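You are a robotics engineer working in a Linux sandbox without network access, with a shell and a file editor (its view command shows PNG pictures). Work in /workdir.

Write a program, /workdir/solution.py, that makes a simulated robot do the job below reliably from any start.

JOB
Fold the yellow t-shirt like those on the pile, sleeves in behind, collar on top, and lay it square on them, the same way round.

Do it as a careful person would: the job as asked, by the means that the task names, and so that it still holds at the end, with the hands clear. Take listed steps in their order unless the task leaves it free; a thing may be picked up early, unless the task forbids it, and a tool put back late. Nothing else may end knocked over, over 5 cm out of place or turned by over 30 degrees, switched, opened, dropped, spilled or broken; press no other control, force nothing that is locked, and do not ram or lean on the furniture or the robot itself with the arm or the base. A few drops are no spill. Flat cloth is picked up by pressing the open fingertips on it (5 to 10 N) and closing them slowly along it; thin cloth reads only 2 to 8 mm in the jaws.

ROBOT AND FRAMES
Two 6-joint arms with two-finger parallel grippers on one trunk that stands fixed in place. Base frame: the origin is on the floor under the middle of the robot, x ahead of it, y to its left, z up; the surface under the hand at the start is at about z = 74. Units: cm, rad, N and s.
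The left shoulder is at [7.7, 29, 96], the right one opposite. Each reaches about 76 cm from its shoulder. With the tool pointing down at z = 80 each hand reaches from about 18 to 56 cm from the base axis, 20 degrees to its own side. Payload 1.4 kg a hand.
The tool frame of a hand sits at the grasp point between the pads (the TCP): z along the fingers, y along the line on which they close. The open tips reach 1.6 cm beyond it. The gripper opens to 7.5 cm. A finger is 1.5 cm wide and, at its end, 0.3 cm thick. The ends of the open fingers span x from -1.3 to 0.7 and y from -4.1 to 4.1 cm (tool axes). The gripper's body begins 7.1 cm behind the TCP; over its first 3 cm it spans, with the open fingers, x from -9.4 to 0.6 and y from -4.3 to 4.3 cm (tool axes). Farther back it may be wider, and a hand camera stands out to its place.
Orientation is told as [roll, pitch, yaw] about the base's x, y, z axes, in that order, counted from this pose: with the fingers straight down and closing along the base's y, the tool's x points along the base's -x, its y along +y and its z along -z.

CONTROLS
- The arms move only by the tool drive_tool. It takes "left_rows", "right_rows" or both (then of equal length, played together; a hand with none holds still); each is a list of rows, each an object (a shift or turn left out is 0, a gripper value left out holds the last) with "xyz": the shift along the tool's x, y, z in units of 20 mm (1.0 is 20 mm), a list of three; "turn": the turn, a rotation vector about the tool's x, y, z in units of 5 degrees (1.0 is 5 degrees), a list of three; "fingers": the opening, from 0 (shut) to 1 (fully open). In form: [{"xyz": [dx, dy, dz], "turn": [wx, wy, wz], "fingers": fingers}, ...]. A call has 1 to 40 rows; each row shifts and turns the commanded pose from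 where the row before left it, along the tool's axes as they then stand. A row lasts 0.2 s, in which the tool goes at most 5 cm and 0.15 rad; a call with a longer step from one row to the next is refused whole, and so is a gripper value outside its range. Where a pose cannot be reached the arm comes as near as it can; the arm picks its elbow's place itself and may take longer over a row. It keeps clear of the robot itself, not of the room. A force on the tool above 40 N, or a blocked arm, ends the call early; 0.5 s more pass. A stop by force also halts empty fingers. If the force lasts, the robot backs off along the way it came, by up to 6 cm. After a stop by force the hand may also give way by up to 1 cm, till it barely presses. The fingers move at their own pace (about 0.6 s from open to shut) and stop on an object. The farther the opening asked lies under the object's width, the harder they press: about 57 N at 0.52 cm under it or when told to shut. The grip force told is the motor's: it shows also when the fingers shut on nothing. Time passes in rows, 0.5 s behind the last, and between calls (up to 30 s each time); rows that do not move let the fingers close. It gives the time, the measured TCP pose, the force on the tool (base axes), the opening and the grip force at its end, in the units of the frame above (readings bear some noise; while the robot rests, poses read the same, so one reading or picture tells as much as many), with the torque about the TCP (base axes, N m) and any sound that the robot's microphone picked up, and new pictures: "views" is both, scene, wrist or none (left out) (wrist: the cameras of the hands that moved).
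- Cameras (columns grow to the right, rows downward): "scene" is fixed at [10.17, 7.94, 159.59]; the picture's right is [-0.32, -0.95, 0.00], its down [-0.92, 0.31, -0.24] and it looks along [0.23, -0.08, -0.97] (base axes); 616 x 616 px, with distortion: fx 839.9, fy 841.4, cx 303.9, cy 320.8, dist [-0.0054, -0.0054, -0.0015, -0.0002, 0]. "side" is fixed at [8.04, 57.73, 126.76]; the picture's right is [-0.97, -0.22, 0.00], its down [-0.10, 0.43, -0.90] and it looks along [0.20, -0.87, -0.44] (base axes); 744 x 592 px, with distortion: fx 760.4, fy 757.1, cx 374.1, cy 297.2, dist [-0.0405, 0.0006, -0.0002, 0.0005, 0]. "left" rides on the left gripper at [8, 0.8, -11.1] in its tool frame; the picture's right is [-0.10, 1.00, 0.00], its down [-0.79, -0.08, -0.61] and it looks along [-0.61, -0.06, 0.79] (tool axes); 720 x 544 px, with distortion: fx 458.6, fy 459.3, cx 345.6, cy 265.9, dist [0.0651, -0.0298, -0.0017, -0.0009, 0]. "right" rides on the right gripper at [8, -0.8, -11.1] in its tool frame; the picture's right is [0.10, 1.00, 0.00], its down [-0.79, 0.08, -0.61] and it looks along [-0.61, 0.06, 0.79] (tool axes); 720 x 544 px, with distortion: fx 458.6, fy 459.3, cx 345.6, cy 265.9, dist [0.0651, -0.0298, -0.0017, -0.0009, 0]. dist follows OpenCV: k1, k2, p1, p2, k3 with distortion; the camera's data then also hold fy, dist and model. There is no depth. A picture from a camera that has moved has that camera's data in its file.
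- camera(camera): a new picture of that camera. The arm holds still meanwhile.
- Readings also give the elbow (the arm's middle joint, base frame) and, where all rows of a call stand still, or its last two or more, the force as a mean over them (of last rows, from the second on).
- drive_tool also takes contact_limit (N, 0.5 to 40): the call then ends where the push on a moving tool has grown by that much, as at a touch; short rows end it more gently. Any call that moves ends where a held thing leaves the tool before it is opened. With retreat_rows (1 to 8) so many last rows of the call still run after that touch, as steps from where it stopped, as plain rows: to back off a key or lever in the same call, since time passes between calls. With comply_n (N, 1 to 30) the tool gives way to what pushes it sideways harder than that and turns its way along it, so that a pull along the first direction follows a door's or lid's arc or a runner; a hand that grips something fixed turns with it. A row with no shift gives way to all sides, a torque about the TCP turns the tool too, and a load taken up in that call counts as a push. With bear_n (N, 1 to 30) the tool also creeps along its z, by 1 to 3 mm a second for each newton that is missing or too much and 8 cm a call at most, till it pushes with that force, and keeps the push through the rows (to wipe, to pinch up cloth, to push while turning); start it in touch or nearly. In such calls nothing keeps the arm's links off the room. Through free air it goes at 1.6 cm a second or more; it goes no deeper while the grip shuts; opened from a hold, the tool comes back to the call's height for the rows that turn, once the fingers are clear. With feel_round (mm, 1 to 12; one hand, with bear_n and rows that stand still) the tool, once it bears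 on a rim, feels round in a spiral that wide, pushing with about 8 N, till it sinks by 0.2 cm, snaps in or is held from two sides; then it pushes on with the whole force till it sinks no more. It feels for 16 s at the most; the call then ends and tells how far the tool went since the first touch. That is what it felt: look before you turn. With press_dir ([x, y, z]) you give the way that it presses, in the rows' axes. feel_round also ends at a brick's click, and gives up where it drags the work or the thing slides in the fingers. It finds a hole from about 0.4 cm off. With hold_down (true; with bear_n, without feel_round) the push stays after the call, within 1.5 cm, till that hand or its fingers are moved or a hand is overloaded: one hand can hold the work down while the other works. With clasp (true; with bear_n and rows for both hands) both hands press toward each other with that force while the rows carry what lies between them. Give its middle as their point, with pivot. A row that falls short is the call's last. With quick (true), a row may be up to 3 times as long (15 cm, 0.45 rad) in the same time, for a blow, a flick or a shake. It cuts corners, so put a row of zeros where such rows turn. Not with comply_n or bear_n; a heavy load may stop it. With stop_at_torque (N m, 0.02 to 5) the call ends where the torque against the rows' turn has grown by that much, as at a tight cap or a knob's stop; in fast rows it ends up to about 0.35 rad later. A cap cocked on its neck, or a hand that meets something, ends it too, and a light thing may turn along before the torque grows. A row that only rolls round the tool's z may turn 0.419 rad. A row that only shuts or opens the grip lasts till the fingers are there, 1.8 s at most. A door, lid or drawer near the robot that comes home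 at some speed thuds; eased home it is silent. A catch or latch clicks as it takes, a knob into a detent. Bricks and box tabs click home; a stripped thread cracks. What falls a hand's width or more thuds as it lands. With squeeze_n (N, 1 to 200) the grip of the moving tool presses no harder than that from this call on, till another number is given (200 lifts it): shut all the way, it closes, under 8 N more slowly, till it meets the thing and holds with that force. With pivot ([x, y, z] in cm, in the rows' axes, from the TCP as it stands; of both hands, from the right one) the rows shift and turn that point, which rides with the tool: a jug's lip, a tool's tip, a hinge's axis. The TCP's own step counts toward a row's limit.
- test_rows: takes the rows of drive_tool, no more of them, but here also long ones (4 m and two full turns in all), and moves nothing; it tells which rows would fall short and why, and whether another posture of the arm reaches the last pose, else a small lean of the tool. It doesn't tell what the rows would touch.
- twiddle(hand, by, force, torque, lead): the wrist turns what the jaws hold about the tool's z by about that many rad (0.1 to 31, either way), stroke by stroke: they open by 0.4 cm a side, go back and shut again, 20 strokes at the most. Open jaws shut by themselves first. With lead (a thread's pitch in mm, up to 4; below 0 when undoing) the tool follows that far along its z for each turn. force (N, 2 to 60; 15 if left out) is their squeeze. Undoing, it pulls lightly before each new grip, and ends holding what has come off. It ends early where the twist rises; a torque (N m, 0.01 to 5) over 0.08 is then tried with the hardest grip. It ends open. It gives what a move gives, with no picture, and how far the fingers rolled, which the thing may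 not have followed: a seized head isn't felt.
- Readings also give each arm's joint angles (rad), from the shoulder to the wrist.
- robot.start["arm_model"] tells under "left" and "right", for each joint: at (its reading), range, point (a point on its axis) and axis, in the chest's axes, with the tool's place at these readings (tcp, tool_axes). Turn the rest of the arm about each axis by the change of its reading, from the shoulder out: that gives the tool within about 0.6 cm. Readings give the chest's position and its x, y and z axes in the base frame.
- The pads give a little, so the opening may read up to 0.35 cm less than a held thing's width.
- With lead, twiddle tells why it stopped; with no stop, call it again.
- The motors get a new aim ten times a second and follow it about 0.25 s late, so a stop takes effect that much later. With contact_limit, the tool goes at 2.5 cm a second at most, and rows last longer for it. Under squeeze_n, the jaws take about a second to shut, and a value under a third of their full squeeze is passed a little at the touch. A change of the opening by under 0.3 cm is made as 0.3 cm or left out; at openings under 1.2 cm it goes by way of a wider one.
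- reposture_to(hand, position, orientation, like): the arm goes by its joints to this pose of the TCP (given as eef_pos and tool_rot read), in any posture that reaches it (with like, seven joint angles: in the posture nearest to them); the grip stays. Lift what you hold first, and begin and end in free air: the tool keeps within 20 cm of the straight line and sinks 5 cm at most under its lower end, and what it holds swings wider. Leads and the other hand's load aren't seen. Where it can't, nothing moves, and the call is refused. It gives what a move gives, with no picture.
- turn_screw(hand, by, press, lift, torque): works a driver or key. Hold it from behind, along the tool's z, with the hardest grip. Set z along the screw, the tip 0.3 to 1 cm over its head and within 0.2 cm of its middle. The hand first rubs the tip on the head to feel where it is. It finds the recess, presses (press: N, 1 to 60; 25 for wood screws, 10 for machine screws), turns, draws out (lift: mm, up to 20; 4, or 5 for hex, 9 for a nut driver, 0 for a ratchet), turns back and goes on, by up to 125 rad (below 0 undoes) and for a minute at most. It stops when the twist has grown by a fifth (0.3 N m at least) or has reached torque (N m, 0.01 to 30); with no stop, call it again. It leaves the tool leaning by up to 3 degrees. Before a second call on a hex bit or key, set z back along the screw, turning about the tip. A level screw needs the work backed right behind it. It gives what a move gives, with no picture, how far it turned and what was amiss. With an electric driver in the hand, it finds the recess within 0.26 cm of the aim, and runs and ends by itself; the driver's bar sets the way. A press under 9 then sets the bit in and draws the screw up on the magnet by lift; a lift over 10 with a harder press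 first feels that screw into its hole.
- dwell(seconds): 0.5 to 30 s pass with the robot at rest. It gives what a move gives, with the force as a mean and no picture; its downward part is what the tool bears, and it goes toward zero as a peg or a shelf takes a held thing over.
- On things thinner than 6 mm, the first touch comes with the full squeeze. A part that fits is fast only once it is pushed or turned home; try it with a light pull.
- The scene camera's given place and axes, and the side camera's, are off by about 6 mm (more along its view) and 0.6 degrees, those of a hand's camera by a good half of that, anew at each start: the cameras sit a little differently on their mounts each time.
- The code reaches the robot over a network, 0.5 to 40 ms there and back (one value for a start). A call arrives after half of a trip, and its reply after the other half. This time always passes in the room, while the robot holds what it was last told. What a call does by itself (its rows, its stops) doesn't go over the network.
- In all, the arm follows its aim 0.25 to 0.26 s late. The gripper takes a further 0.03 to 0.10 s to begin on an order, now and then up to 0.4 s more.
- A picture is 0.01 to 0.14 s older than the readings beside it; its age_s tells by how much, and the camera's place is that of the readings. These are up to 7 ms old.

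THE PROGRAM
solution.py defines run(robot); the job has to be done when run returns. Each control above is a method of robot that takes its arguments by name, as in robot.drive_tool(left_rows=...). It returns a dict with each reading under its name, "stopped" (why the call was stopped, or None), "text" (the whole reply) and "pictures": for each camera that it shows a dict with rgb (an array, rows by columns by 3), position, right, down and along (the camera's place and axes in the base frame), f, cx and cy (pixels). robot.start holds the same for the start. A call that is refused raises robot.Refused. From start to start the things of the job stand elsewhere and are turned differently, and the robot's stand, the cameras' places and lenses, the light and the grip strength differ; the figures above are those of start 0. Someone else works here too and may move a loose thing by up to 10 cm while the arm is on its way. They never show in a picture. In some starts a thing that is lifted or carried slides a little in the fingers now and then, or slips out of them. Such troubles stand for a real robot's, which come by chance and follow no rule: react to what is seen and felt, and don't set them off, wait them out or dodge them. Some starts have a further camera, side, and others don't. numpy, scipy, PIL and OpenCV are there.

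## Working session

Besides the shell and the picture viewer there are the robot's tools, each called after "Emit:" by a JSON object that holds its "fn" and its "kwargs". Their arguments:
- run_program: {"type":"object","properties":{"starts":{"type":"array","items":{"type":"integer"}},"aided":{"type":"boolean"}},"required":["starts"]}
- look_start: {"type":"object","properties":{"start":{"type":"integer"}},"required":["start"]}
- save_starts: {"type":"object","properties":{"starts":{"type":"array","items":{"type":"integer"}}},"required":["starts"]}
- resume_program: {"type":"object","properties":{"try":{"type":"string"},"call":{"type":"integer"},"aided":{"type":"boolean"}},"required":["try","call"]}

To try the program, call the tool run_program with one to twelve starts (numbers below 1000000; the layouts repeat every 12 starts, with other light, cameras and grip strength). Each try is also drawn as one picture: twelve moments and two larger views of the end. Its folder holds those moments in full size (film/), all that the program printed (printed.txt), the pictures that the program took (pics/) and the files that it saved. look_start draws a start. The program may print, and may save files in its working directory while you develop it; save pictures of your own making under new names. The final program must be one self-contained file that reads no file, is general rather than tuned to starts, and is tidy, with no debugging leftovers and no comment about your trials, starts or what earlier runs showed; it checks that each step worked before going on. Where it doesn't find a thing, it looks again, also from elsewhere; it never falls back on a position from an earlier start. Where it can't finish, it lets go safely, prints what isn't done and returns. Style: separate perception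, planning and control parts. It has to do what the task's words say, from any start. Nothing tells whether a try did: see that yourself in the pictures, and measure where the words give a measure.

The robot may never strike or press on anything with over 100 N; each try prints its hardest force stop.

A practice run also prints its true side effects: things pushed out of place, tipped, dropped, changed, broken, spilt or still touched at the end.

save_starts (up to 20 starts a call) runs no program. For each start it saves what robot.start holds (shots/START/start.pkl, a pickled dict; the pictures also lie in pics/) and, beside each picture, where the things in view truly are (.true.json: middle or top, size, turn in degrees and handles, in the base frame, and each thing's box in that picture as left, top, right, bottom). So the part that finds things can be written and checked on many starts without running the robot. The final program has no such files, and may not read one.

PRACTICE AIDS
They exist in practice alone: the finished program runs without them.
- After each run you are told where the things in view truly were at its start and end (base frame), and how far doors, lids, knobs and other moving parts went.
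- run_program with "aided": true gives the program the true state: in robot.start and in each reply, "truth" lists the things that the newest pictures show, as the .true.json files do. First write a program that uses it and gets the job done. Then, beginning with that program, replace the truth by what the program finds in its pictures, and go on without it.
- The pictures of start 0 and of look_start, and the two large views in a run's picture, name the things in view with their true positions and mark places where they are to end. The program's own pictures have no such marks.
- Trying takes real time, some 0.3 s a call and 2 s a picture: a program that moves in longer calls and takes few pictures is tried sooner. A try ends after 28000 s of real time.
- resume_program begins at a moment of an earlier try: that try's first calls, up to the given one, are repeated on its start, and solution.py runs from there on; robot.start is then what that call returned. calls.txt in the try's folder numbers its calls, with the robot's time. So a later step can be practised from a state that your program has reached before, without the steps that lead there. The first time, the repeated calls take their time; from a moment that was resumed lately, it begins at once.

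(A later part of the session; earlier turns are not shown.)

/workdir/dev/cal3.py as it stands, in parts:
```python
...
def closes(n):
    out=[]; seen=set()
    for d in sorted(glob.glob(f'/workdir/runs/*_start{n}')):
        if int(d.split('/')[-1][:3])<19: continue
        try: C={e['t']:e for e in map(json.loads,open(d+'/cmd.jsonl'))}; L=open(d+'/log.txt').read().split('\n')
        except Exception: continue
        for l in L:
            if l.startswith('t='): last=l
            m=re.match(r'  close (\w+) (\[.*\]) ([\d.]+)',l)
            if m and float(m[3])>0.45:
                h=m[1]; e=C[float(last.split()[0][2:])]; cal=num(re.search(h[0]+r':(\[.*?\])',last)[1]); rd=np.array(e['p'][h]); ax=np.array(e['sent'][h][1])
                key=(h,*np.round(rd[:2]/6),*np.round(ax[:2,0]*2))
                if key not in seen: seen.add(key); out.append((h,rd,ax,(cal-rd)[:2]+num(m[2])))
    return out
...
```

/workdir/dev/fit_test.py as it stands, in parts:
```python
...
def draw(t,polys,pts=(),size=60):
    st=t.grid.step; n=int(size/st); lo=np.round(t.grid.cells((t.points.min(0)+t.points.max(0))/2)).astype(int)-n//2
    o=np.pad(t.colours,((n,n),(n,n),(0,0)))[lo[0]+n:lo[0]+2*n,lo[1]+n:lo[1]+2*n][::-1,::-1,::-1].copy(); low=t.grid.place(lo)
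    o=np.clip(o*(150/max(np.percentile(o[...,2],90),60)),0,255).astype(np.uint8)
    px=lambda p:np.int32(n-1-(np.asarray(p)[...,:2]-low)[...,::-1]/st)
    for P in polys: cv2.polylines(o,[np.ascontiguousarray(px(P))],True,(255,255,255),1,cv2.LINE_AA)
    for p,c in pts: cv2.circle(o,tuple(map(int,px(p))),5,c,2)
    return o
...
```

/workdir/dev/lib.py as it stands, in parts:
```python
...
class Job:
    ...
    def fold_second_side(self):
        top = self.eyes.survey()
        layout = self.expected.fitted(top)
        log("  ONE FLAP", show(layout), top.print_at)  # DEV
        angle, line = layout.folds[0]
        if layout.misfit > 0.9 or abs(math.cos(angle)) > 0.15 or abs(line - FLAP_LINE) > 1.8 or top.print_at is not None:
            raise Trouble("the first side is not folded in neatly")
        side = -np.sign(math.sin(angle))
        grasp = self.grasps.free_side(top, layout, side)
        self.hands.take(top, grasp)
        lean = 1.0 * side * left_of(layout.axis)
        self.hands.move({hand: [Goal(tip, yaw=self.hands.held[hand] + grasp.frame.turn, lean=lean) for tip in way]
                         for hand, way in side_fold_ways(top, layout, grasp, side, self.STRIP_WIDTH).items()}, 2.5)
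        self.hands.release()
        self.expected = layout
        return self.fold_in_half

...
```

Emit:
{"fn": "run_program", "kwargs": {"starts": [0,1,2,3,4,5,6,7,8,9,10,11]}}

```text
start 0: the program ran to its end; ended at 652 s after 384 calls; force stops 0; side effects: none; picture: runs/051_start0/film.png
truly, at the start (base frame, cm): yellow t-shirt middle [37.7, 0.4, 76.2], its own corners (two of the hem, then the upper outer ends) [[34.4, -6.0, 75.7], [33.4, -3.0, 74.1], [39.1, -2.1, 74.1], [28.6, 7.7, 74.1]], the middle of its top edge [40.2, 3.3, 74.4], 23% lying open; folded red t-shirt middle [37.9, -35.3, 79.1], turned -109.0 degrees; folded white t-shirt middle [37.4, -36.0, 77.0], turned -108.0 degrees; folded blue t-shirt middle [38.0, -35.6, 75.0], turned -110.0 degrees
truly, at the end (base frame, cm): yellow t-shirt middle [38.7, 4.0, 75.2], its own corners (two of the hem, then the upper outer ends) [[44.6, -13.9, 74.2], [35.0, -4.5, 76.3], [24.8, 21.4, 75.8], [50.0, -6.5, 74.6]], the middle of its top edge [36.7, 8.3, 74.2], 42% lying open

start 1: the program ran to its end; ended at 234 s after 175 calls; force stops 0; side effects: none; picture: runs/051_start1/film.png
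truly, at the start (base frame, cm): yellow t-shirt middle [38.3, 8.4, 76.2], its own corners (two of the hem, then the upper outer ends) [[33.2, 3.2, 75.7], [33.1, 6.4, 74.1], [38.9, 5.5, 74.1], [31.7, 18.0, 74.1]], the middle of its top edge [41.5, 10.4, 74.4], 23% lying open; folded red t-shirt middle [33.9, -22.0, 79.1], turned -93.0 degrees; folded white t-shirt middle [33.8, -22.7, 77.0], turned -92.0 degrees; folded blue t-shirt middle [34.3, -22.1, 75.0], turned -95.0 degrees
truly, at the end (base frame, cm): yellow t-shirt middle [56.7, 24.9, 76.5], its own corners (two of the hem, then the upper outer ends) [[62.9, 18.5, 74.2], [58.8, 27.3, 74.1], [52.4, 21.5, 74.3], [57.7, 28.1, 79.7]], the middle of its top edge [52.7, 21.1, 77.4], 23% lying open; folded red t-shirt middle [33.9, -22.0, 79.1], turned -93.0 degrees
EXC

start 2: the program ran to its end; ended at 657 s after 419 calls; force stops 0; side effects: none; picture: runs/051_start2/film.png
truly, at the start (base frame, cm): yellow t-shirt middle [36.7, 1.5, 76.2], its own corners (two of the hem, then the upper outer ends) [[32.2, -4.2, 75.7], [31.8, -1.0, 74.1], [37.6, -1.3, 74.1], [29.4, 10.5, 74.1]], the middle of its top edge [39.8, 3.7, 74.4], 23% lying open; folded red t-shirt middle [31.5, -24.2, 79.1], turned -86.0 degrees; folded white t-shirt middle [31.4, -24.6, 77.0], turned -85.0 degrees; folded blue t-shirt middle [32.0, -24.2, 75.0], turned -88.0 degrees
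truly, at the end (base frame, cm): yellow t-shirt middle [38.1, 0.9, 75.1], its own corners (two of the hem, then the upper outer ends) [[28.7, 20.6, 75.0], [47.9, 4.7, 75.2], [46.4, -17.2, 74.8], [45.0, 2.9, 74.1]], the middle of its top edge [48.7, -1.6, 75.0], 45% lying open; folded red t-shirt middle [31.5, -24.2, 79.1], turned -86.0 degrees; folded blue t-shirt middle [32.0, -24.2, 75.0], turned -88.0 degrees; folded white t-shirt middle [31.4, -24.6, 77.0], turned -85.0 degrees; clothes basket middle [63.8, -46.5, 78.2], turned -90.0 degrees

start 3: the program ran to its end; ended at 662 s after 412 calls; force stops 0; side effects: none; picture: runs/051_start3/film.png
truly, at the start (base frame, cm): yellow t-shirt middle [43.5, 0.5, 76.2], its own corners (two of the hem, then the upper outer ends) [[36.8, -2.3, 75.7], [38.0, 0.7, 74.1], [43.0, -2.4, 74.1], [41.3, 11.9, 74.1]], the middle of its top edge [47.3, 1.0, 74.4], 23% lying open; folded red t-shirt middle [40.1, -31.5, 79.1], turned -122.0 degrees; folded white t-shirt middle [39.2, -32.0, 77.0], turned -120.0 degrees; folded blue t-shirt middle [39.9, -31.6, 75.0], turned -123.0 degrees
truly, at the end (base frame, cm): yellow t-shirt middle [40.2, 8.5, 75.0], its own corners (two of the hem, then the upper outer ends) [[49.3, 24.5, 74.2], [26.9, 24.0, 74.9], [27.7, -2.1, 74.4], [60.9, 6.9, 74.1]], the middle of its top edge [41.4, -3.4, 74.2], 75% lying open; folded red t-shirt middle [40.1, -31.5, 79.1], turned -122.0 degrees; folded white t-shirt middle [39.2, -32.0, 77.0], turned -120.0 degrees; folded blue t-shirt middle [39.9, -31.6, 75.0], turned -123.0 degrees

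start 4: the program ran to its end; ended at 677 s after 468 calls; force stops 0; side effects: none; picture: runs/051_start4/film.png
truly, at the start (base frame, cm): yellow t-shirt middle [45.9, -14.9, 76.2], its own corners (two of the hem, then the upper outer ends) [[39.6, -18.5, 75.7], [40.5, -15.4, 74.1], [45.8, -17.8, 74.1], [42.4, -3.8, 74.1]], the middle of its top edge [49.6, -14.0, 74.4], 23% lying open; folded red t-shirt middle [36.3, -36.4, 79.1], turned -85.0 degrees; folded white t-shirt middle [36.2, -36.8, 77.0], turned -84.0 degrees; folded blue t-shirt middle [36.8, -36.3, 75.0], turned -87.0 degrees
truly, at the end (base frame, cm): yellow t-shirt middle [40.2, 6.1, 75.3], its own corners (two of the hem, then the upper outer ends) [[27.9, 3.9, 74.7], [26.9, 5.5, 74.6], [53.9, 12.5, 77.3], [42.1, 8.3, 74.6]], the middle of its top edge [53.1, 4.0, 74.3], 58% lying open; folded red t-shirt middle [36.3, -36.4, 79.1], turned -85.0 degrees; folded blue t-shirt middle [36.8, -36.3, 75.0], turned -87.0 degrees; folded white t-shirt middle [36.2, -36.8, 77.0], turned -84.0 degrees

start 5: the program ran to its end; ended at 646 s after 388 calls; force stops 0; side effects: none; picture: runs/051_start5/film.png
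truly, at the start (base frame, cm): yellow t-shirt middle [38.1, -11.4, 76.2], its own corners (two of the hem, then the upper outer ends) [[31.6, -14.7, 75.7], [32.6, -11.6, 74.1], [37.8, -14.3, 74.1], [35.1, -0.2, 74.1]], the middle of its top edge [41.9, -10.6, 74.4], 24% lying open; folded red t-shirt middle [29.7, -39.1, 79.1], turned -88.0 degrees; folded white t-shirt middle [29.7, -39.6, 77.0], turned -87.0 degrees; folded blue t-shirt middle [30.2, -39.1, 75.0], turned -90.0 degrees
truly, at the end (base frame, cm): yellow t-shirt middle [39.1, 4.3, 76.0], its own corners (two of the hem, then the upper outer ends) [[40.9, 16.7, 74.3], [39.2, 11.0, 75.7], [29.9, -13.8, 75.1], [49.3, 18.0, 74.1]], the middle of its top edge [32.9, 7.3, 74.8], 36% lying open; folded red t-shirt middle [29.7, -39.1, 79.1], turned -88.0 degrees; folded white t-shirt middle [29.7, -39.6, 77.0], turned -87.0 degrees; folded blue t-shirt middle [30.2, -39.1, 75.0], turned -90.0 degrees

start 6: the program ran to its end; ended at 659 s after 426 calls; force stops 0; side effects: none; picture: runs/051_start6/film.png
truly, at the start (base frame, cm): yellow t-shirt middle [45.7, -0.8, 76.2], its own corners (two of the hem, then the upper outer ends) [[38.6, -2.6, 75.7], [40.2, 0.2, 74.1], [44.8, -3.5, 74.1], [45.1, 10.9, 74.1]], the middle of its top edge [49.5, -0.8, 74.4], 23% lying open; folded red t-shirt middle [50.0, -23.7, 79.1], turned -111.0 degrees; folded white t-shirt middle [49.4, -24.3, 77.0], turned -110.0 degrees; folded blue t-shirt middle [50.0, -24.0, 75.0], turned -113.0 degrees
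truly, at the end (base frame, cm): yellow t-shirt middle [40.9, 9.9, 74.9], its own corners (two of the hem, then the upper outer ends) [[25.1, -7.2, 74.6], [51.9, -7.0, 74.7], [61.9, 15.2, 74.8], [26.5, 23.4, 75.3]], the middle of its top edge [44.3, 20.1, 74.2], 70% lying open; folded red t-shirt middle [50.0, -23.7, 79.1], turned -111.0 degrees; folded white t-shirt middle [49.4, -24.3, 77.0], turned -110.0 degrees; folded blue t-shirt middle [50.0, -24.0, 75.0], turned -113.0 degrees

start 7: the program ran to its end; ended at 648 s after 428 calls; force stops 0; side effects: none; picture: runs/051_start7/film.png
truly, at the start (base frame, cm): yellow t-shirt middle [30.5, -6.0, 76.2], its own corners (two of the hem, then the upper outer ends) [[24.7, -10.3, 75.7], [25.1, -7.1, 74.1], [30.7, -8.8, 74.1], [25.7, 4.6, 74.1]], the middle of its top edge [34.1, -4.5, 74.4], 23% lying open; folded red t-shirt middle [32.5, -25.4, 79.1], turned -91.0 degrees; folded white t-shirt middle [32.5, -26.1, 77.0], turned -90.0 degrees; folded blue t-shirt middle [33.0, -25.5, 75.0], turned -93.0 degrees
truly, at the end (base frame, cm): yellow t-shirt middle [36.2, 11.8, 75.3], its own corners (two of the hem, then the upper outer ends) [[28.4, 28.5, 74.2], [35.1, 18.9, 74.2], [36.1, 3.0, 74.1], [36.0, 3.7, 76.3]], the middle of its top edge [48.5, -0.9, 75.1], 46% lying open; folded red t-shirt middle [32.5, -25.4, 79.1], turned -91.0 degrees; folded white t-shirt middle [32.5, -26.1, 77.0], turned -90.0 degrees; folded blue t-shirt middle [33.0, -25.5, 75.0], turned -93.0 degrees; clothes basket middle [63.8, -46.5, 78.2], turned -90.0 degrees

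start 8: the program ran to its end; ended at 386 s after 271 calls; force stops 0; side effects: given pile was pushed out of place; picture: runs/051_start8/film.png
truly, at the start (base frame, cm): yellow t-shirt middle [40.1, 8.4, 76.2], its own corners (two of the hem, then the upper outer ends) [[35.5, 2.8, 75.7], [35.2, 5.9, 74.1], [41.0, 5.6, 74.1], [32.8, 17.4, 74.1]], the middle of its top edge [43.2, 10.6, 74.4], 23% lying open; folded red t-shirt middle [47.6, -25.7, 79.1], turned -97.0 degrees; folded white t-shirt middle [47.4, -26.4, 77.0], turned -96.0 degrees; folded blue t-shirt middle [47.9, -25.8, 75.0], turned -99.0 degrees
truly, at the end (base frame, cm): yellow t-shirt middle [55.9, 24.0, 76.7], its own corners (two of the hem, then the upper outer ends) [[54.1, 12.7, 75.0], [63.5, 17.6, 74.5], [58.6, 30.8, 74.1], [52.3, 27.6, 74.7]], the middle of its top edge [49.5, 28.9, 75.7], 24% lying open; folded red t-shirt middle [48.9, -20.8, 79.1], turned -92.0 degrees; folded white t-shirt middle [48.0, -27.0, 77.0], turned -92.0 degrees; folded blue t-shirt middle [48.1, -27.0, 75.0], turned -97.0 degrees
EXC

start 9: the program ran to its end; ended at 651 s after 448 calls; force stops 0; side effects: none; picture: runs/051_start9/film.png
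truly, at the start (base frame, cm): yellow t-shirt middle [52.8, 6.5, 76.2], its own corners (two of the hem, then the upper outer ends) [[46.9, 2.3, 75.7], [47.4, 5.4, 74.1], [53.0, 3.6, 74.1], [48.2, 17.1, 74.1]], the middle of its top edge [56.4, 7.8, 74.4], 23% lying open; folded red t-shirt middle [43.4, -25.6, 79.1], turned -90.0 degrees; folded white t-shirt middle [43.4, -26.3, 77.0], turned -89.0 degrees; folded blue t-shirt middle [43.9, -25.7, 75.0], turned -91.0 degrees
truly, at the end (base frame, cm): yellow t-shirt middle [46.4, -0.2, 74.8], its own corners (two of the hem, then the upper outer ends) [[67.3, 6.2, 74.5], [63.7, -4.1, 74.6], [36.2, 2.1, 75.4], [39.4, -1.2, 76.4]], the middle of its top edge [30.9, -0.8, 74.2], 54% lying open; folded red t-shirt middle [43.4, -25.6, 79.1], turned -90.0 degrees; folded white t-shirt middle [43.4, -26.3, 77.0], turned -89.0 degrees; folded blue t-shirt middle [43.9, -25.7, 75.0], turned -91.0 degrees; clothes basket middle [78.8, -41.5, 78.2], turned -90.0 degrees

start 10: the program ran to its end; ended at 650 s after 483 calls; force stops 0; side effects: none; picture: runs/051_start10/film.png
truly, at the start (base frame, cm): yellow t-shirt middle [50.9, 33.1, 76.2], its own corners (two of the hem, then the upper outer ends) [[45.5, 28.3, 75.7], [45.7, 31.5, 74.1], [51.4, 30.3, 74.1], [45.0, 43.2, 74.1]], the middle of its top edge [54.3, 34.9, 74.4], 23% lying open; folded red t-shirt middle [51.7, -7.2, 79.1], turned -61.0 degrees; folded white t-shirt middle [51.8, -8.0, 77.0], turned -60.0 degrees; folded blue t-shirt middle [52.0, -7.1, 75.0], turned -63.0 degrees
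truly, at the end (base frame, cm): yellow t-shirt middle [45.1, 40.2, 74.7], its own corners (two of the hem, then the upper outer ends) [[54.0, 20.2, 75.0], [30.4, 23.7, 74.7], [32.0, 46.2, 74.1], [64.4, 45.8, 74.1]], the middle of its top edge [47.9, 57.7, 74.5], 77% lying open; folded red t-shirt middle [51.7, -7.2, 79.1], turned -61.0 degrees; twine spool middle [55.8, -49.5, 77.7], turned -90.0 degrees; folded blue t-shirt middle [52.0, -7.1, 75.0], turned -63.0 degrees; folded white t-shirt middle [51.8, -8.0, 77.0], turned -60.0 degrees

start 11: the program ran to its end; ended at 499 s after 316 calls; force stops 0; side effects: none; picture: runs/051_start11/film.png
truly, at the start (base frame, cm): yellow t-shirt middle [30.7, 9.6, 76.2], its own corners (two of the hem, then the upper outer ends) [[27.5, 3.1, 75.7], [26.5, 6.1, 74.1], [32.2, 7.2, 74.1], [21.5, 16.7, 74.1]], the middle of its top edge [33.2, 12.5, 74.4], 24% lying open; folded red t-shirt middle [59.1, -8.7, 79.1], turned -27.0 degrees; folded white t-shirt middle [59.3, -8.9, 77.0], turned -26.0 degrees; folded blue t-shirt middle [59.0, -8.1, 75.0], turned -29.0 degrees
truly, at the end (base frame, cm): yellow t-shirt middle [72.6, 22.8, 77.6], its own corners (two of the hem, then the upper outer ends) [[79.6, 30.5, 74.2], [78.5, 20.1, 82.1], [77.9, 21.9, 74.1], [66.8, 24.9, 76.0]], the middle of its top edge [68.9, 19.5, 74.3], 16% lying open
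EXC
```

```bash
cd /workdir; cat > tools/brief.py <<'E'
"""brief.py run [starts]: one line per start"""
import sys,glob,re
dirs=sorted(glob.glob(f'/workdir/runs/{sys.argv[1]}_start*'),key=lambda d:int(d.split('start')[-1]))
if len(sys.argv)>2: dirs=[d for d in dirs if d.split('start')[-1] in sys.argv[2:]]
for d in dirs:
    o=d.split('/')[-1][4:].replace('start','')+': '; t=0
    for l in open(d+'/log.txt'):
        l=l.strip()
        if l.startswith('STEP'): t=l.split()[3]; c=l.split()[5]
        if l.startswith('LAY '): o+={'one':'A','ends':'B','corners':'C','flap':'D'}[l.split()[1]]
        if l.startswith('ONE FLAP'): o+=f' E@{c}'
        if l.startswith('DRAW'): o+=f' draw@{c}'
        if l.startswith('HALVE'): o+=f' half@{c}'
        if l.startswith('PACKET'): o+=f' P@{c}'
        if l.startswith('FINAL'): o+=' '+re.sub(r'FINAL \S+','FIN',l)
        if l.startswith('TROUBLE'): o+=' !'+l[8:48]+'! '
        if 'leant' in l: o+=' LEANT '
        if l.startswith('Traceback') or 'Error' in l: o+=' EXC '+l[:80]
        if l.startswith('END'): o+=f' |t{t} '+l[4:]
    print(o)
E
python3 tools/brief.py 051
```

```text
0: AAAAAAACD E@244 draw@259 half@274 P@289 !the shirt is not folded neatly! AAAAA |t651.7 cpu 67 real 1594
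1: AACD !the shirt slipped out of the fingers!  |t195.5 cpu 30 real 498
2: AAAAAAAAAAAABAAAAAC !a pinch took no hold!  |t656.8 cpu 68 real 1524
3: AACCC !a pinch took no hold! C !a pinch took no hold! C !a pinch took no hold! CD E@244 !the first side is not folded in neatly! DCCCCCC !a pinch took no hold! C !a pinch took no hold!  |t661.9 cpu 68 real 1516
4: AAAACCDD E@276 !the first side is not folded in neatly! DD E@345 !the first side is not folded in neatly! DD E@402 !the first side is not folded in neatly! CC |t677.3 cpu 71 real 1481
5: AA !a move ended early: row 4 (row 4: the ar! AAAAAAAAAAAAAC !a pinch took no hold! C !a pinch took no hold! AAA |t646.0 cpu 67 real 1506
6: AAAAAAAAAA !a move ended early: stopped in row 3 (le! AAAAAAAABC |t658.9 cpu 69 real 1572
7: AAACCCCDD E@274 !the first side is not folded in neatly! DD E@322 !the first side is not folded in neatly! CCCAA |t648.0 cpu 69 real 1612
8: AACCCCD !a pinch took no hold! D !a move ended early: stopped in row 10 (r!  |t355.6 cpu 47 real 887
9: ACAACC !a pinch took no hold! C !a pinch took no hold! C !a pinch took no hold! D E@333 !the first side is not folded in neatly! DD E@406 draw@429 |t651.2 cpu 75 real 1363
10: AAC !a move ended early: row 3 (row 3: the ar! CD !a move ended early: row 18 (row 18: the !  !a pinch took no hold!  !a pinch took no hold!  !a pinch took no hold!  !a pinch took no hold!  !a pinch took no hold!  !a pinch took no hold!  !a pinch took no hold!  !a pinch took no hold!  !a pinch took no hold!  !a pinch took no hold!  !a pinch took no hold!  |t649.5 cpu 84 real 888
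11: AACACAAAAAAAC !a move ended early: row 1 (row 1: the ar!  |t460.1 cpu 57 real 1148
```

```bash
cd /workdir; W=190 S=62 C=10 K=2: python3 tools/tops.py 051 0 2 5 6
```

```text
(no output)
```

View /workdir/v/a.jpg

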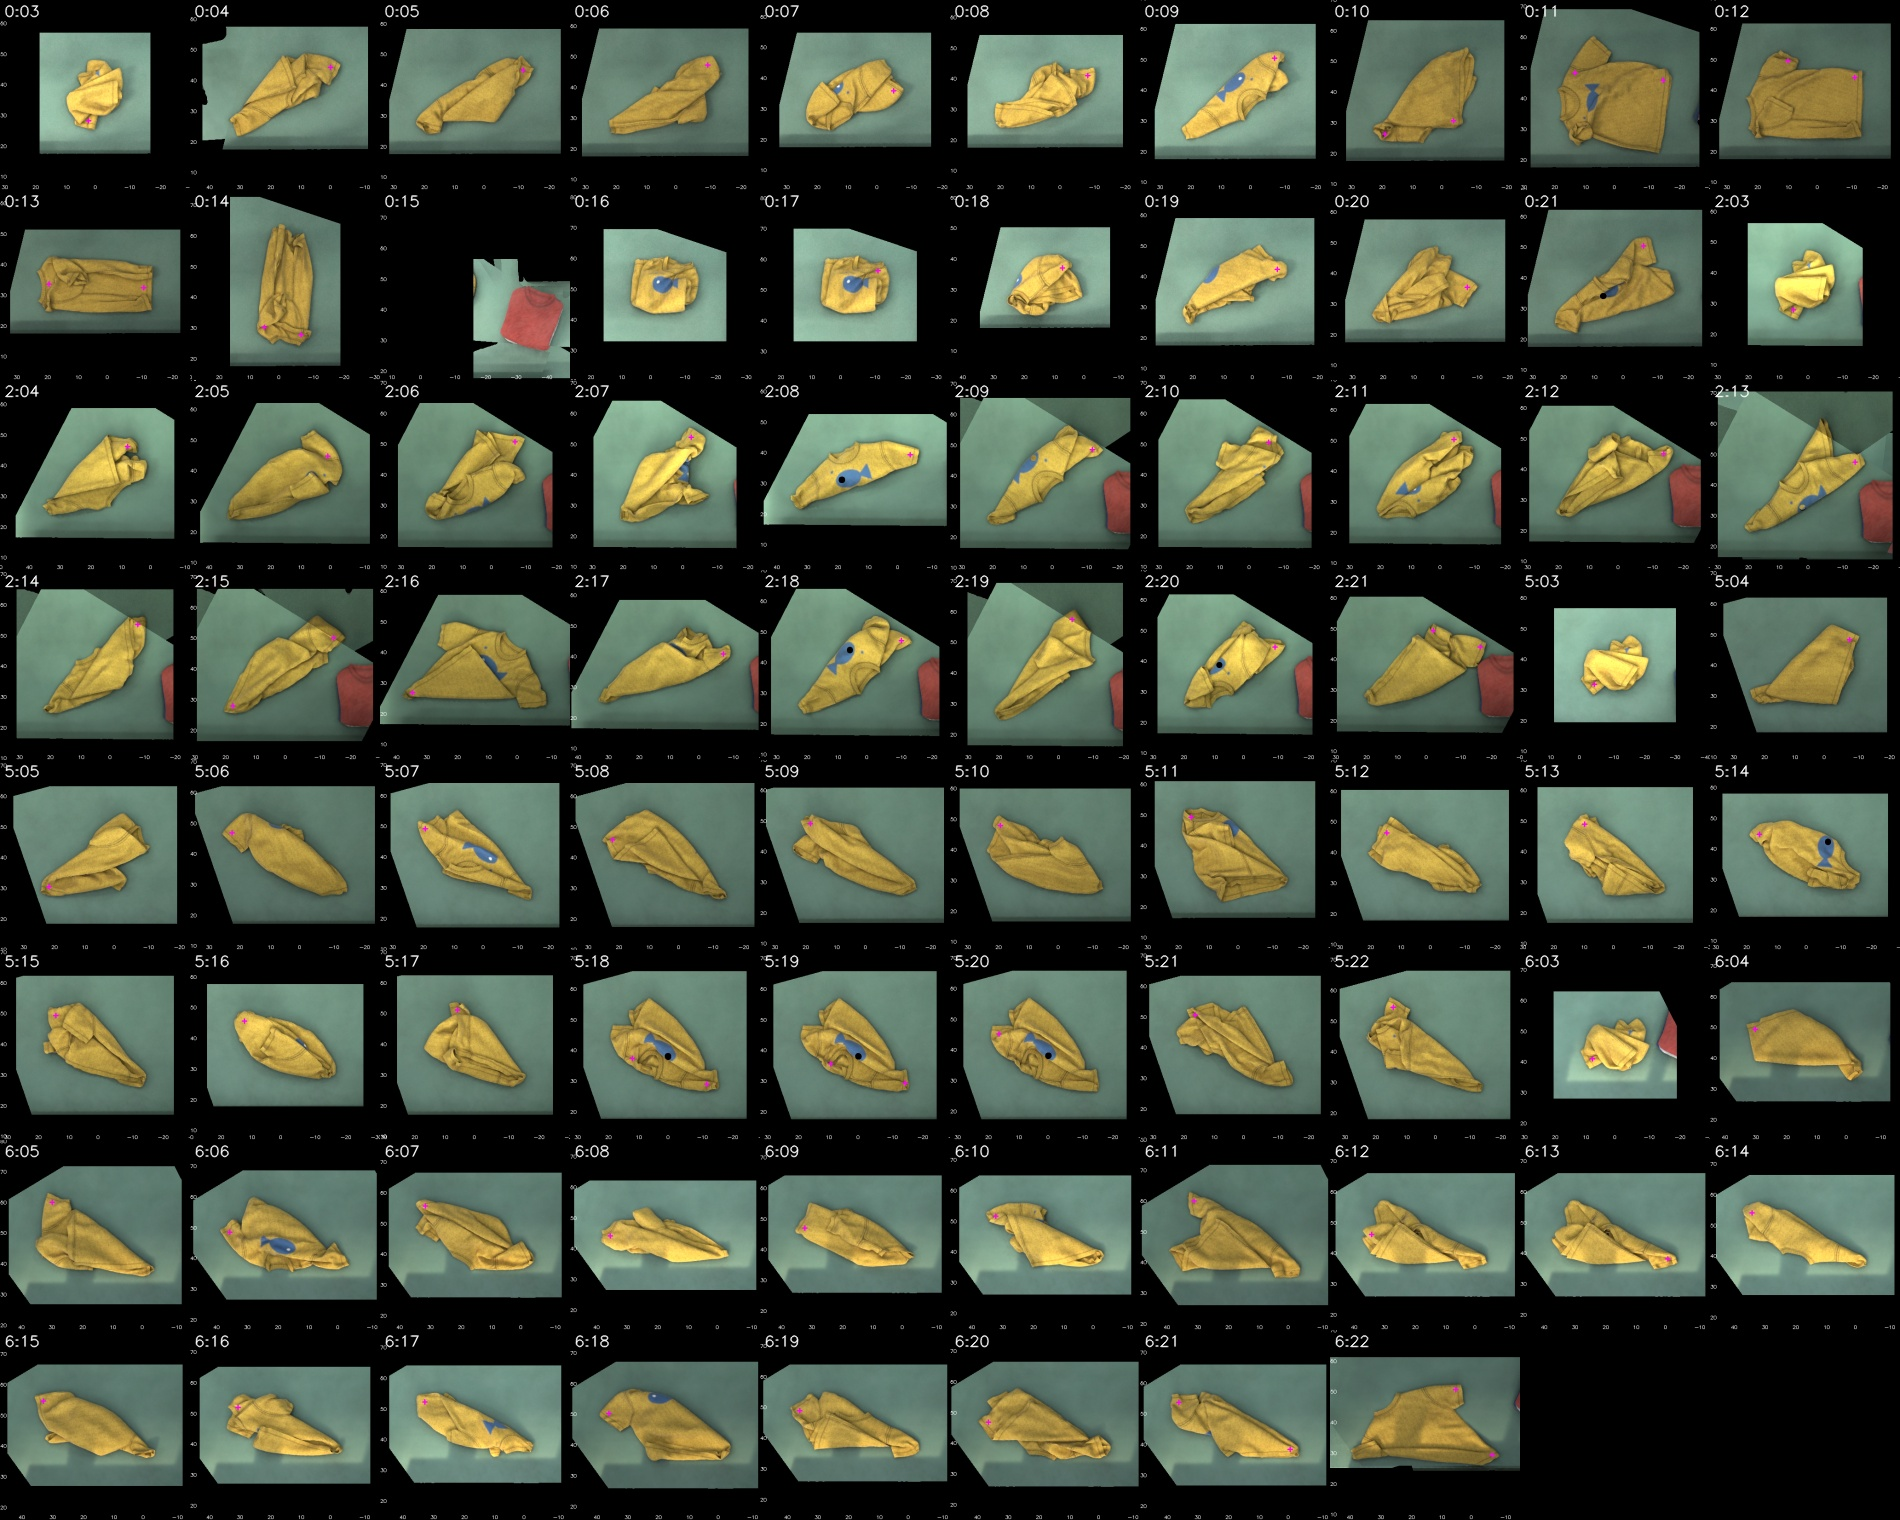

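```bash
cd /workdir; W=190 S=62 C=10 K=3: python3 tools/tops.py 051 3 4 7 9 8
```

```text
(no output)
```

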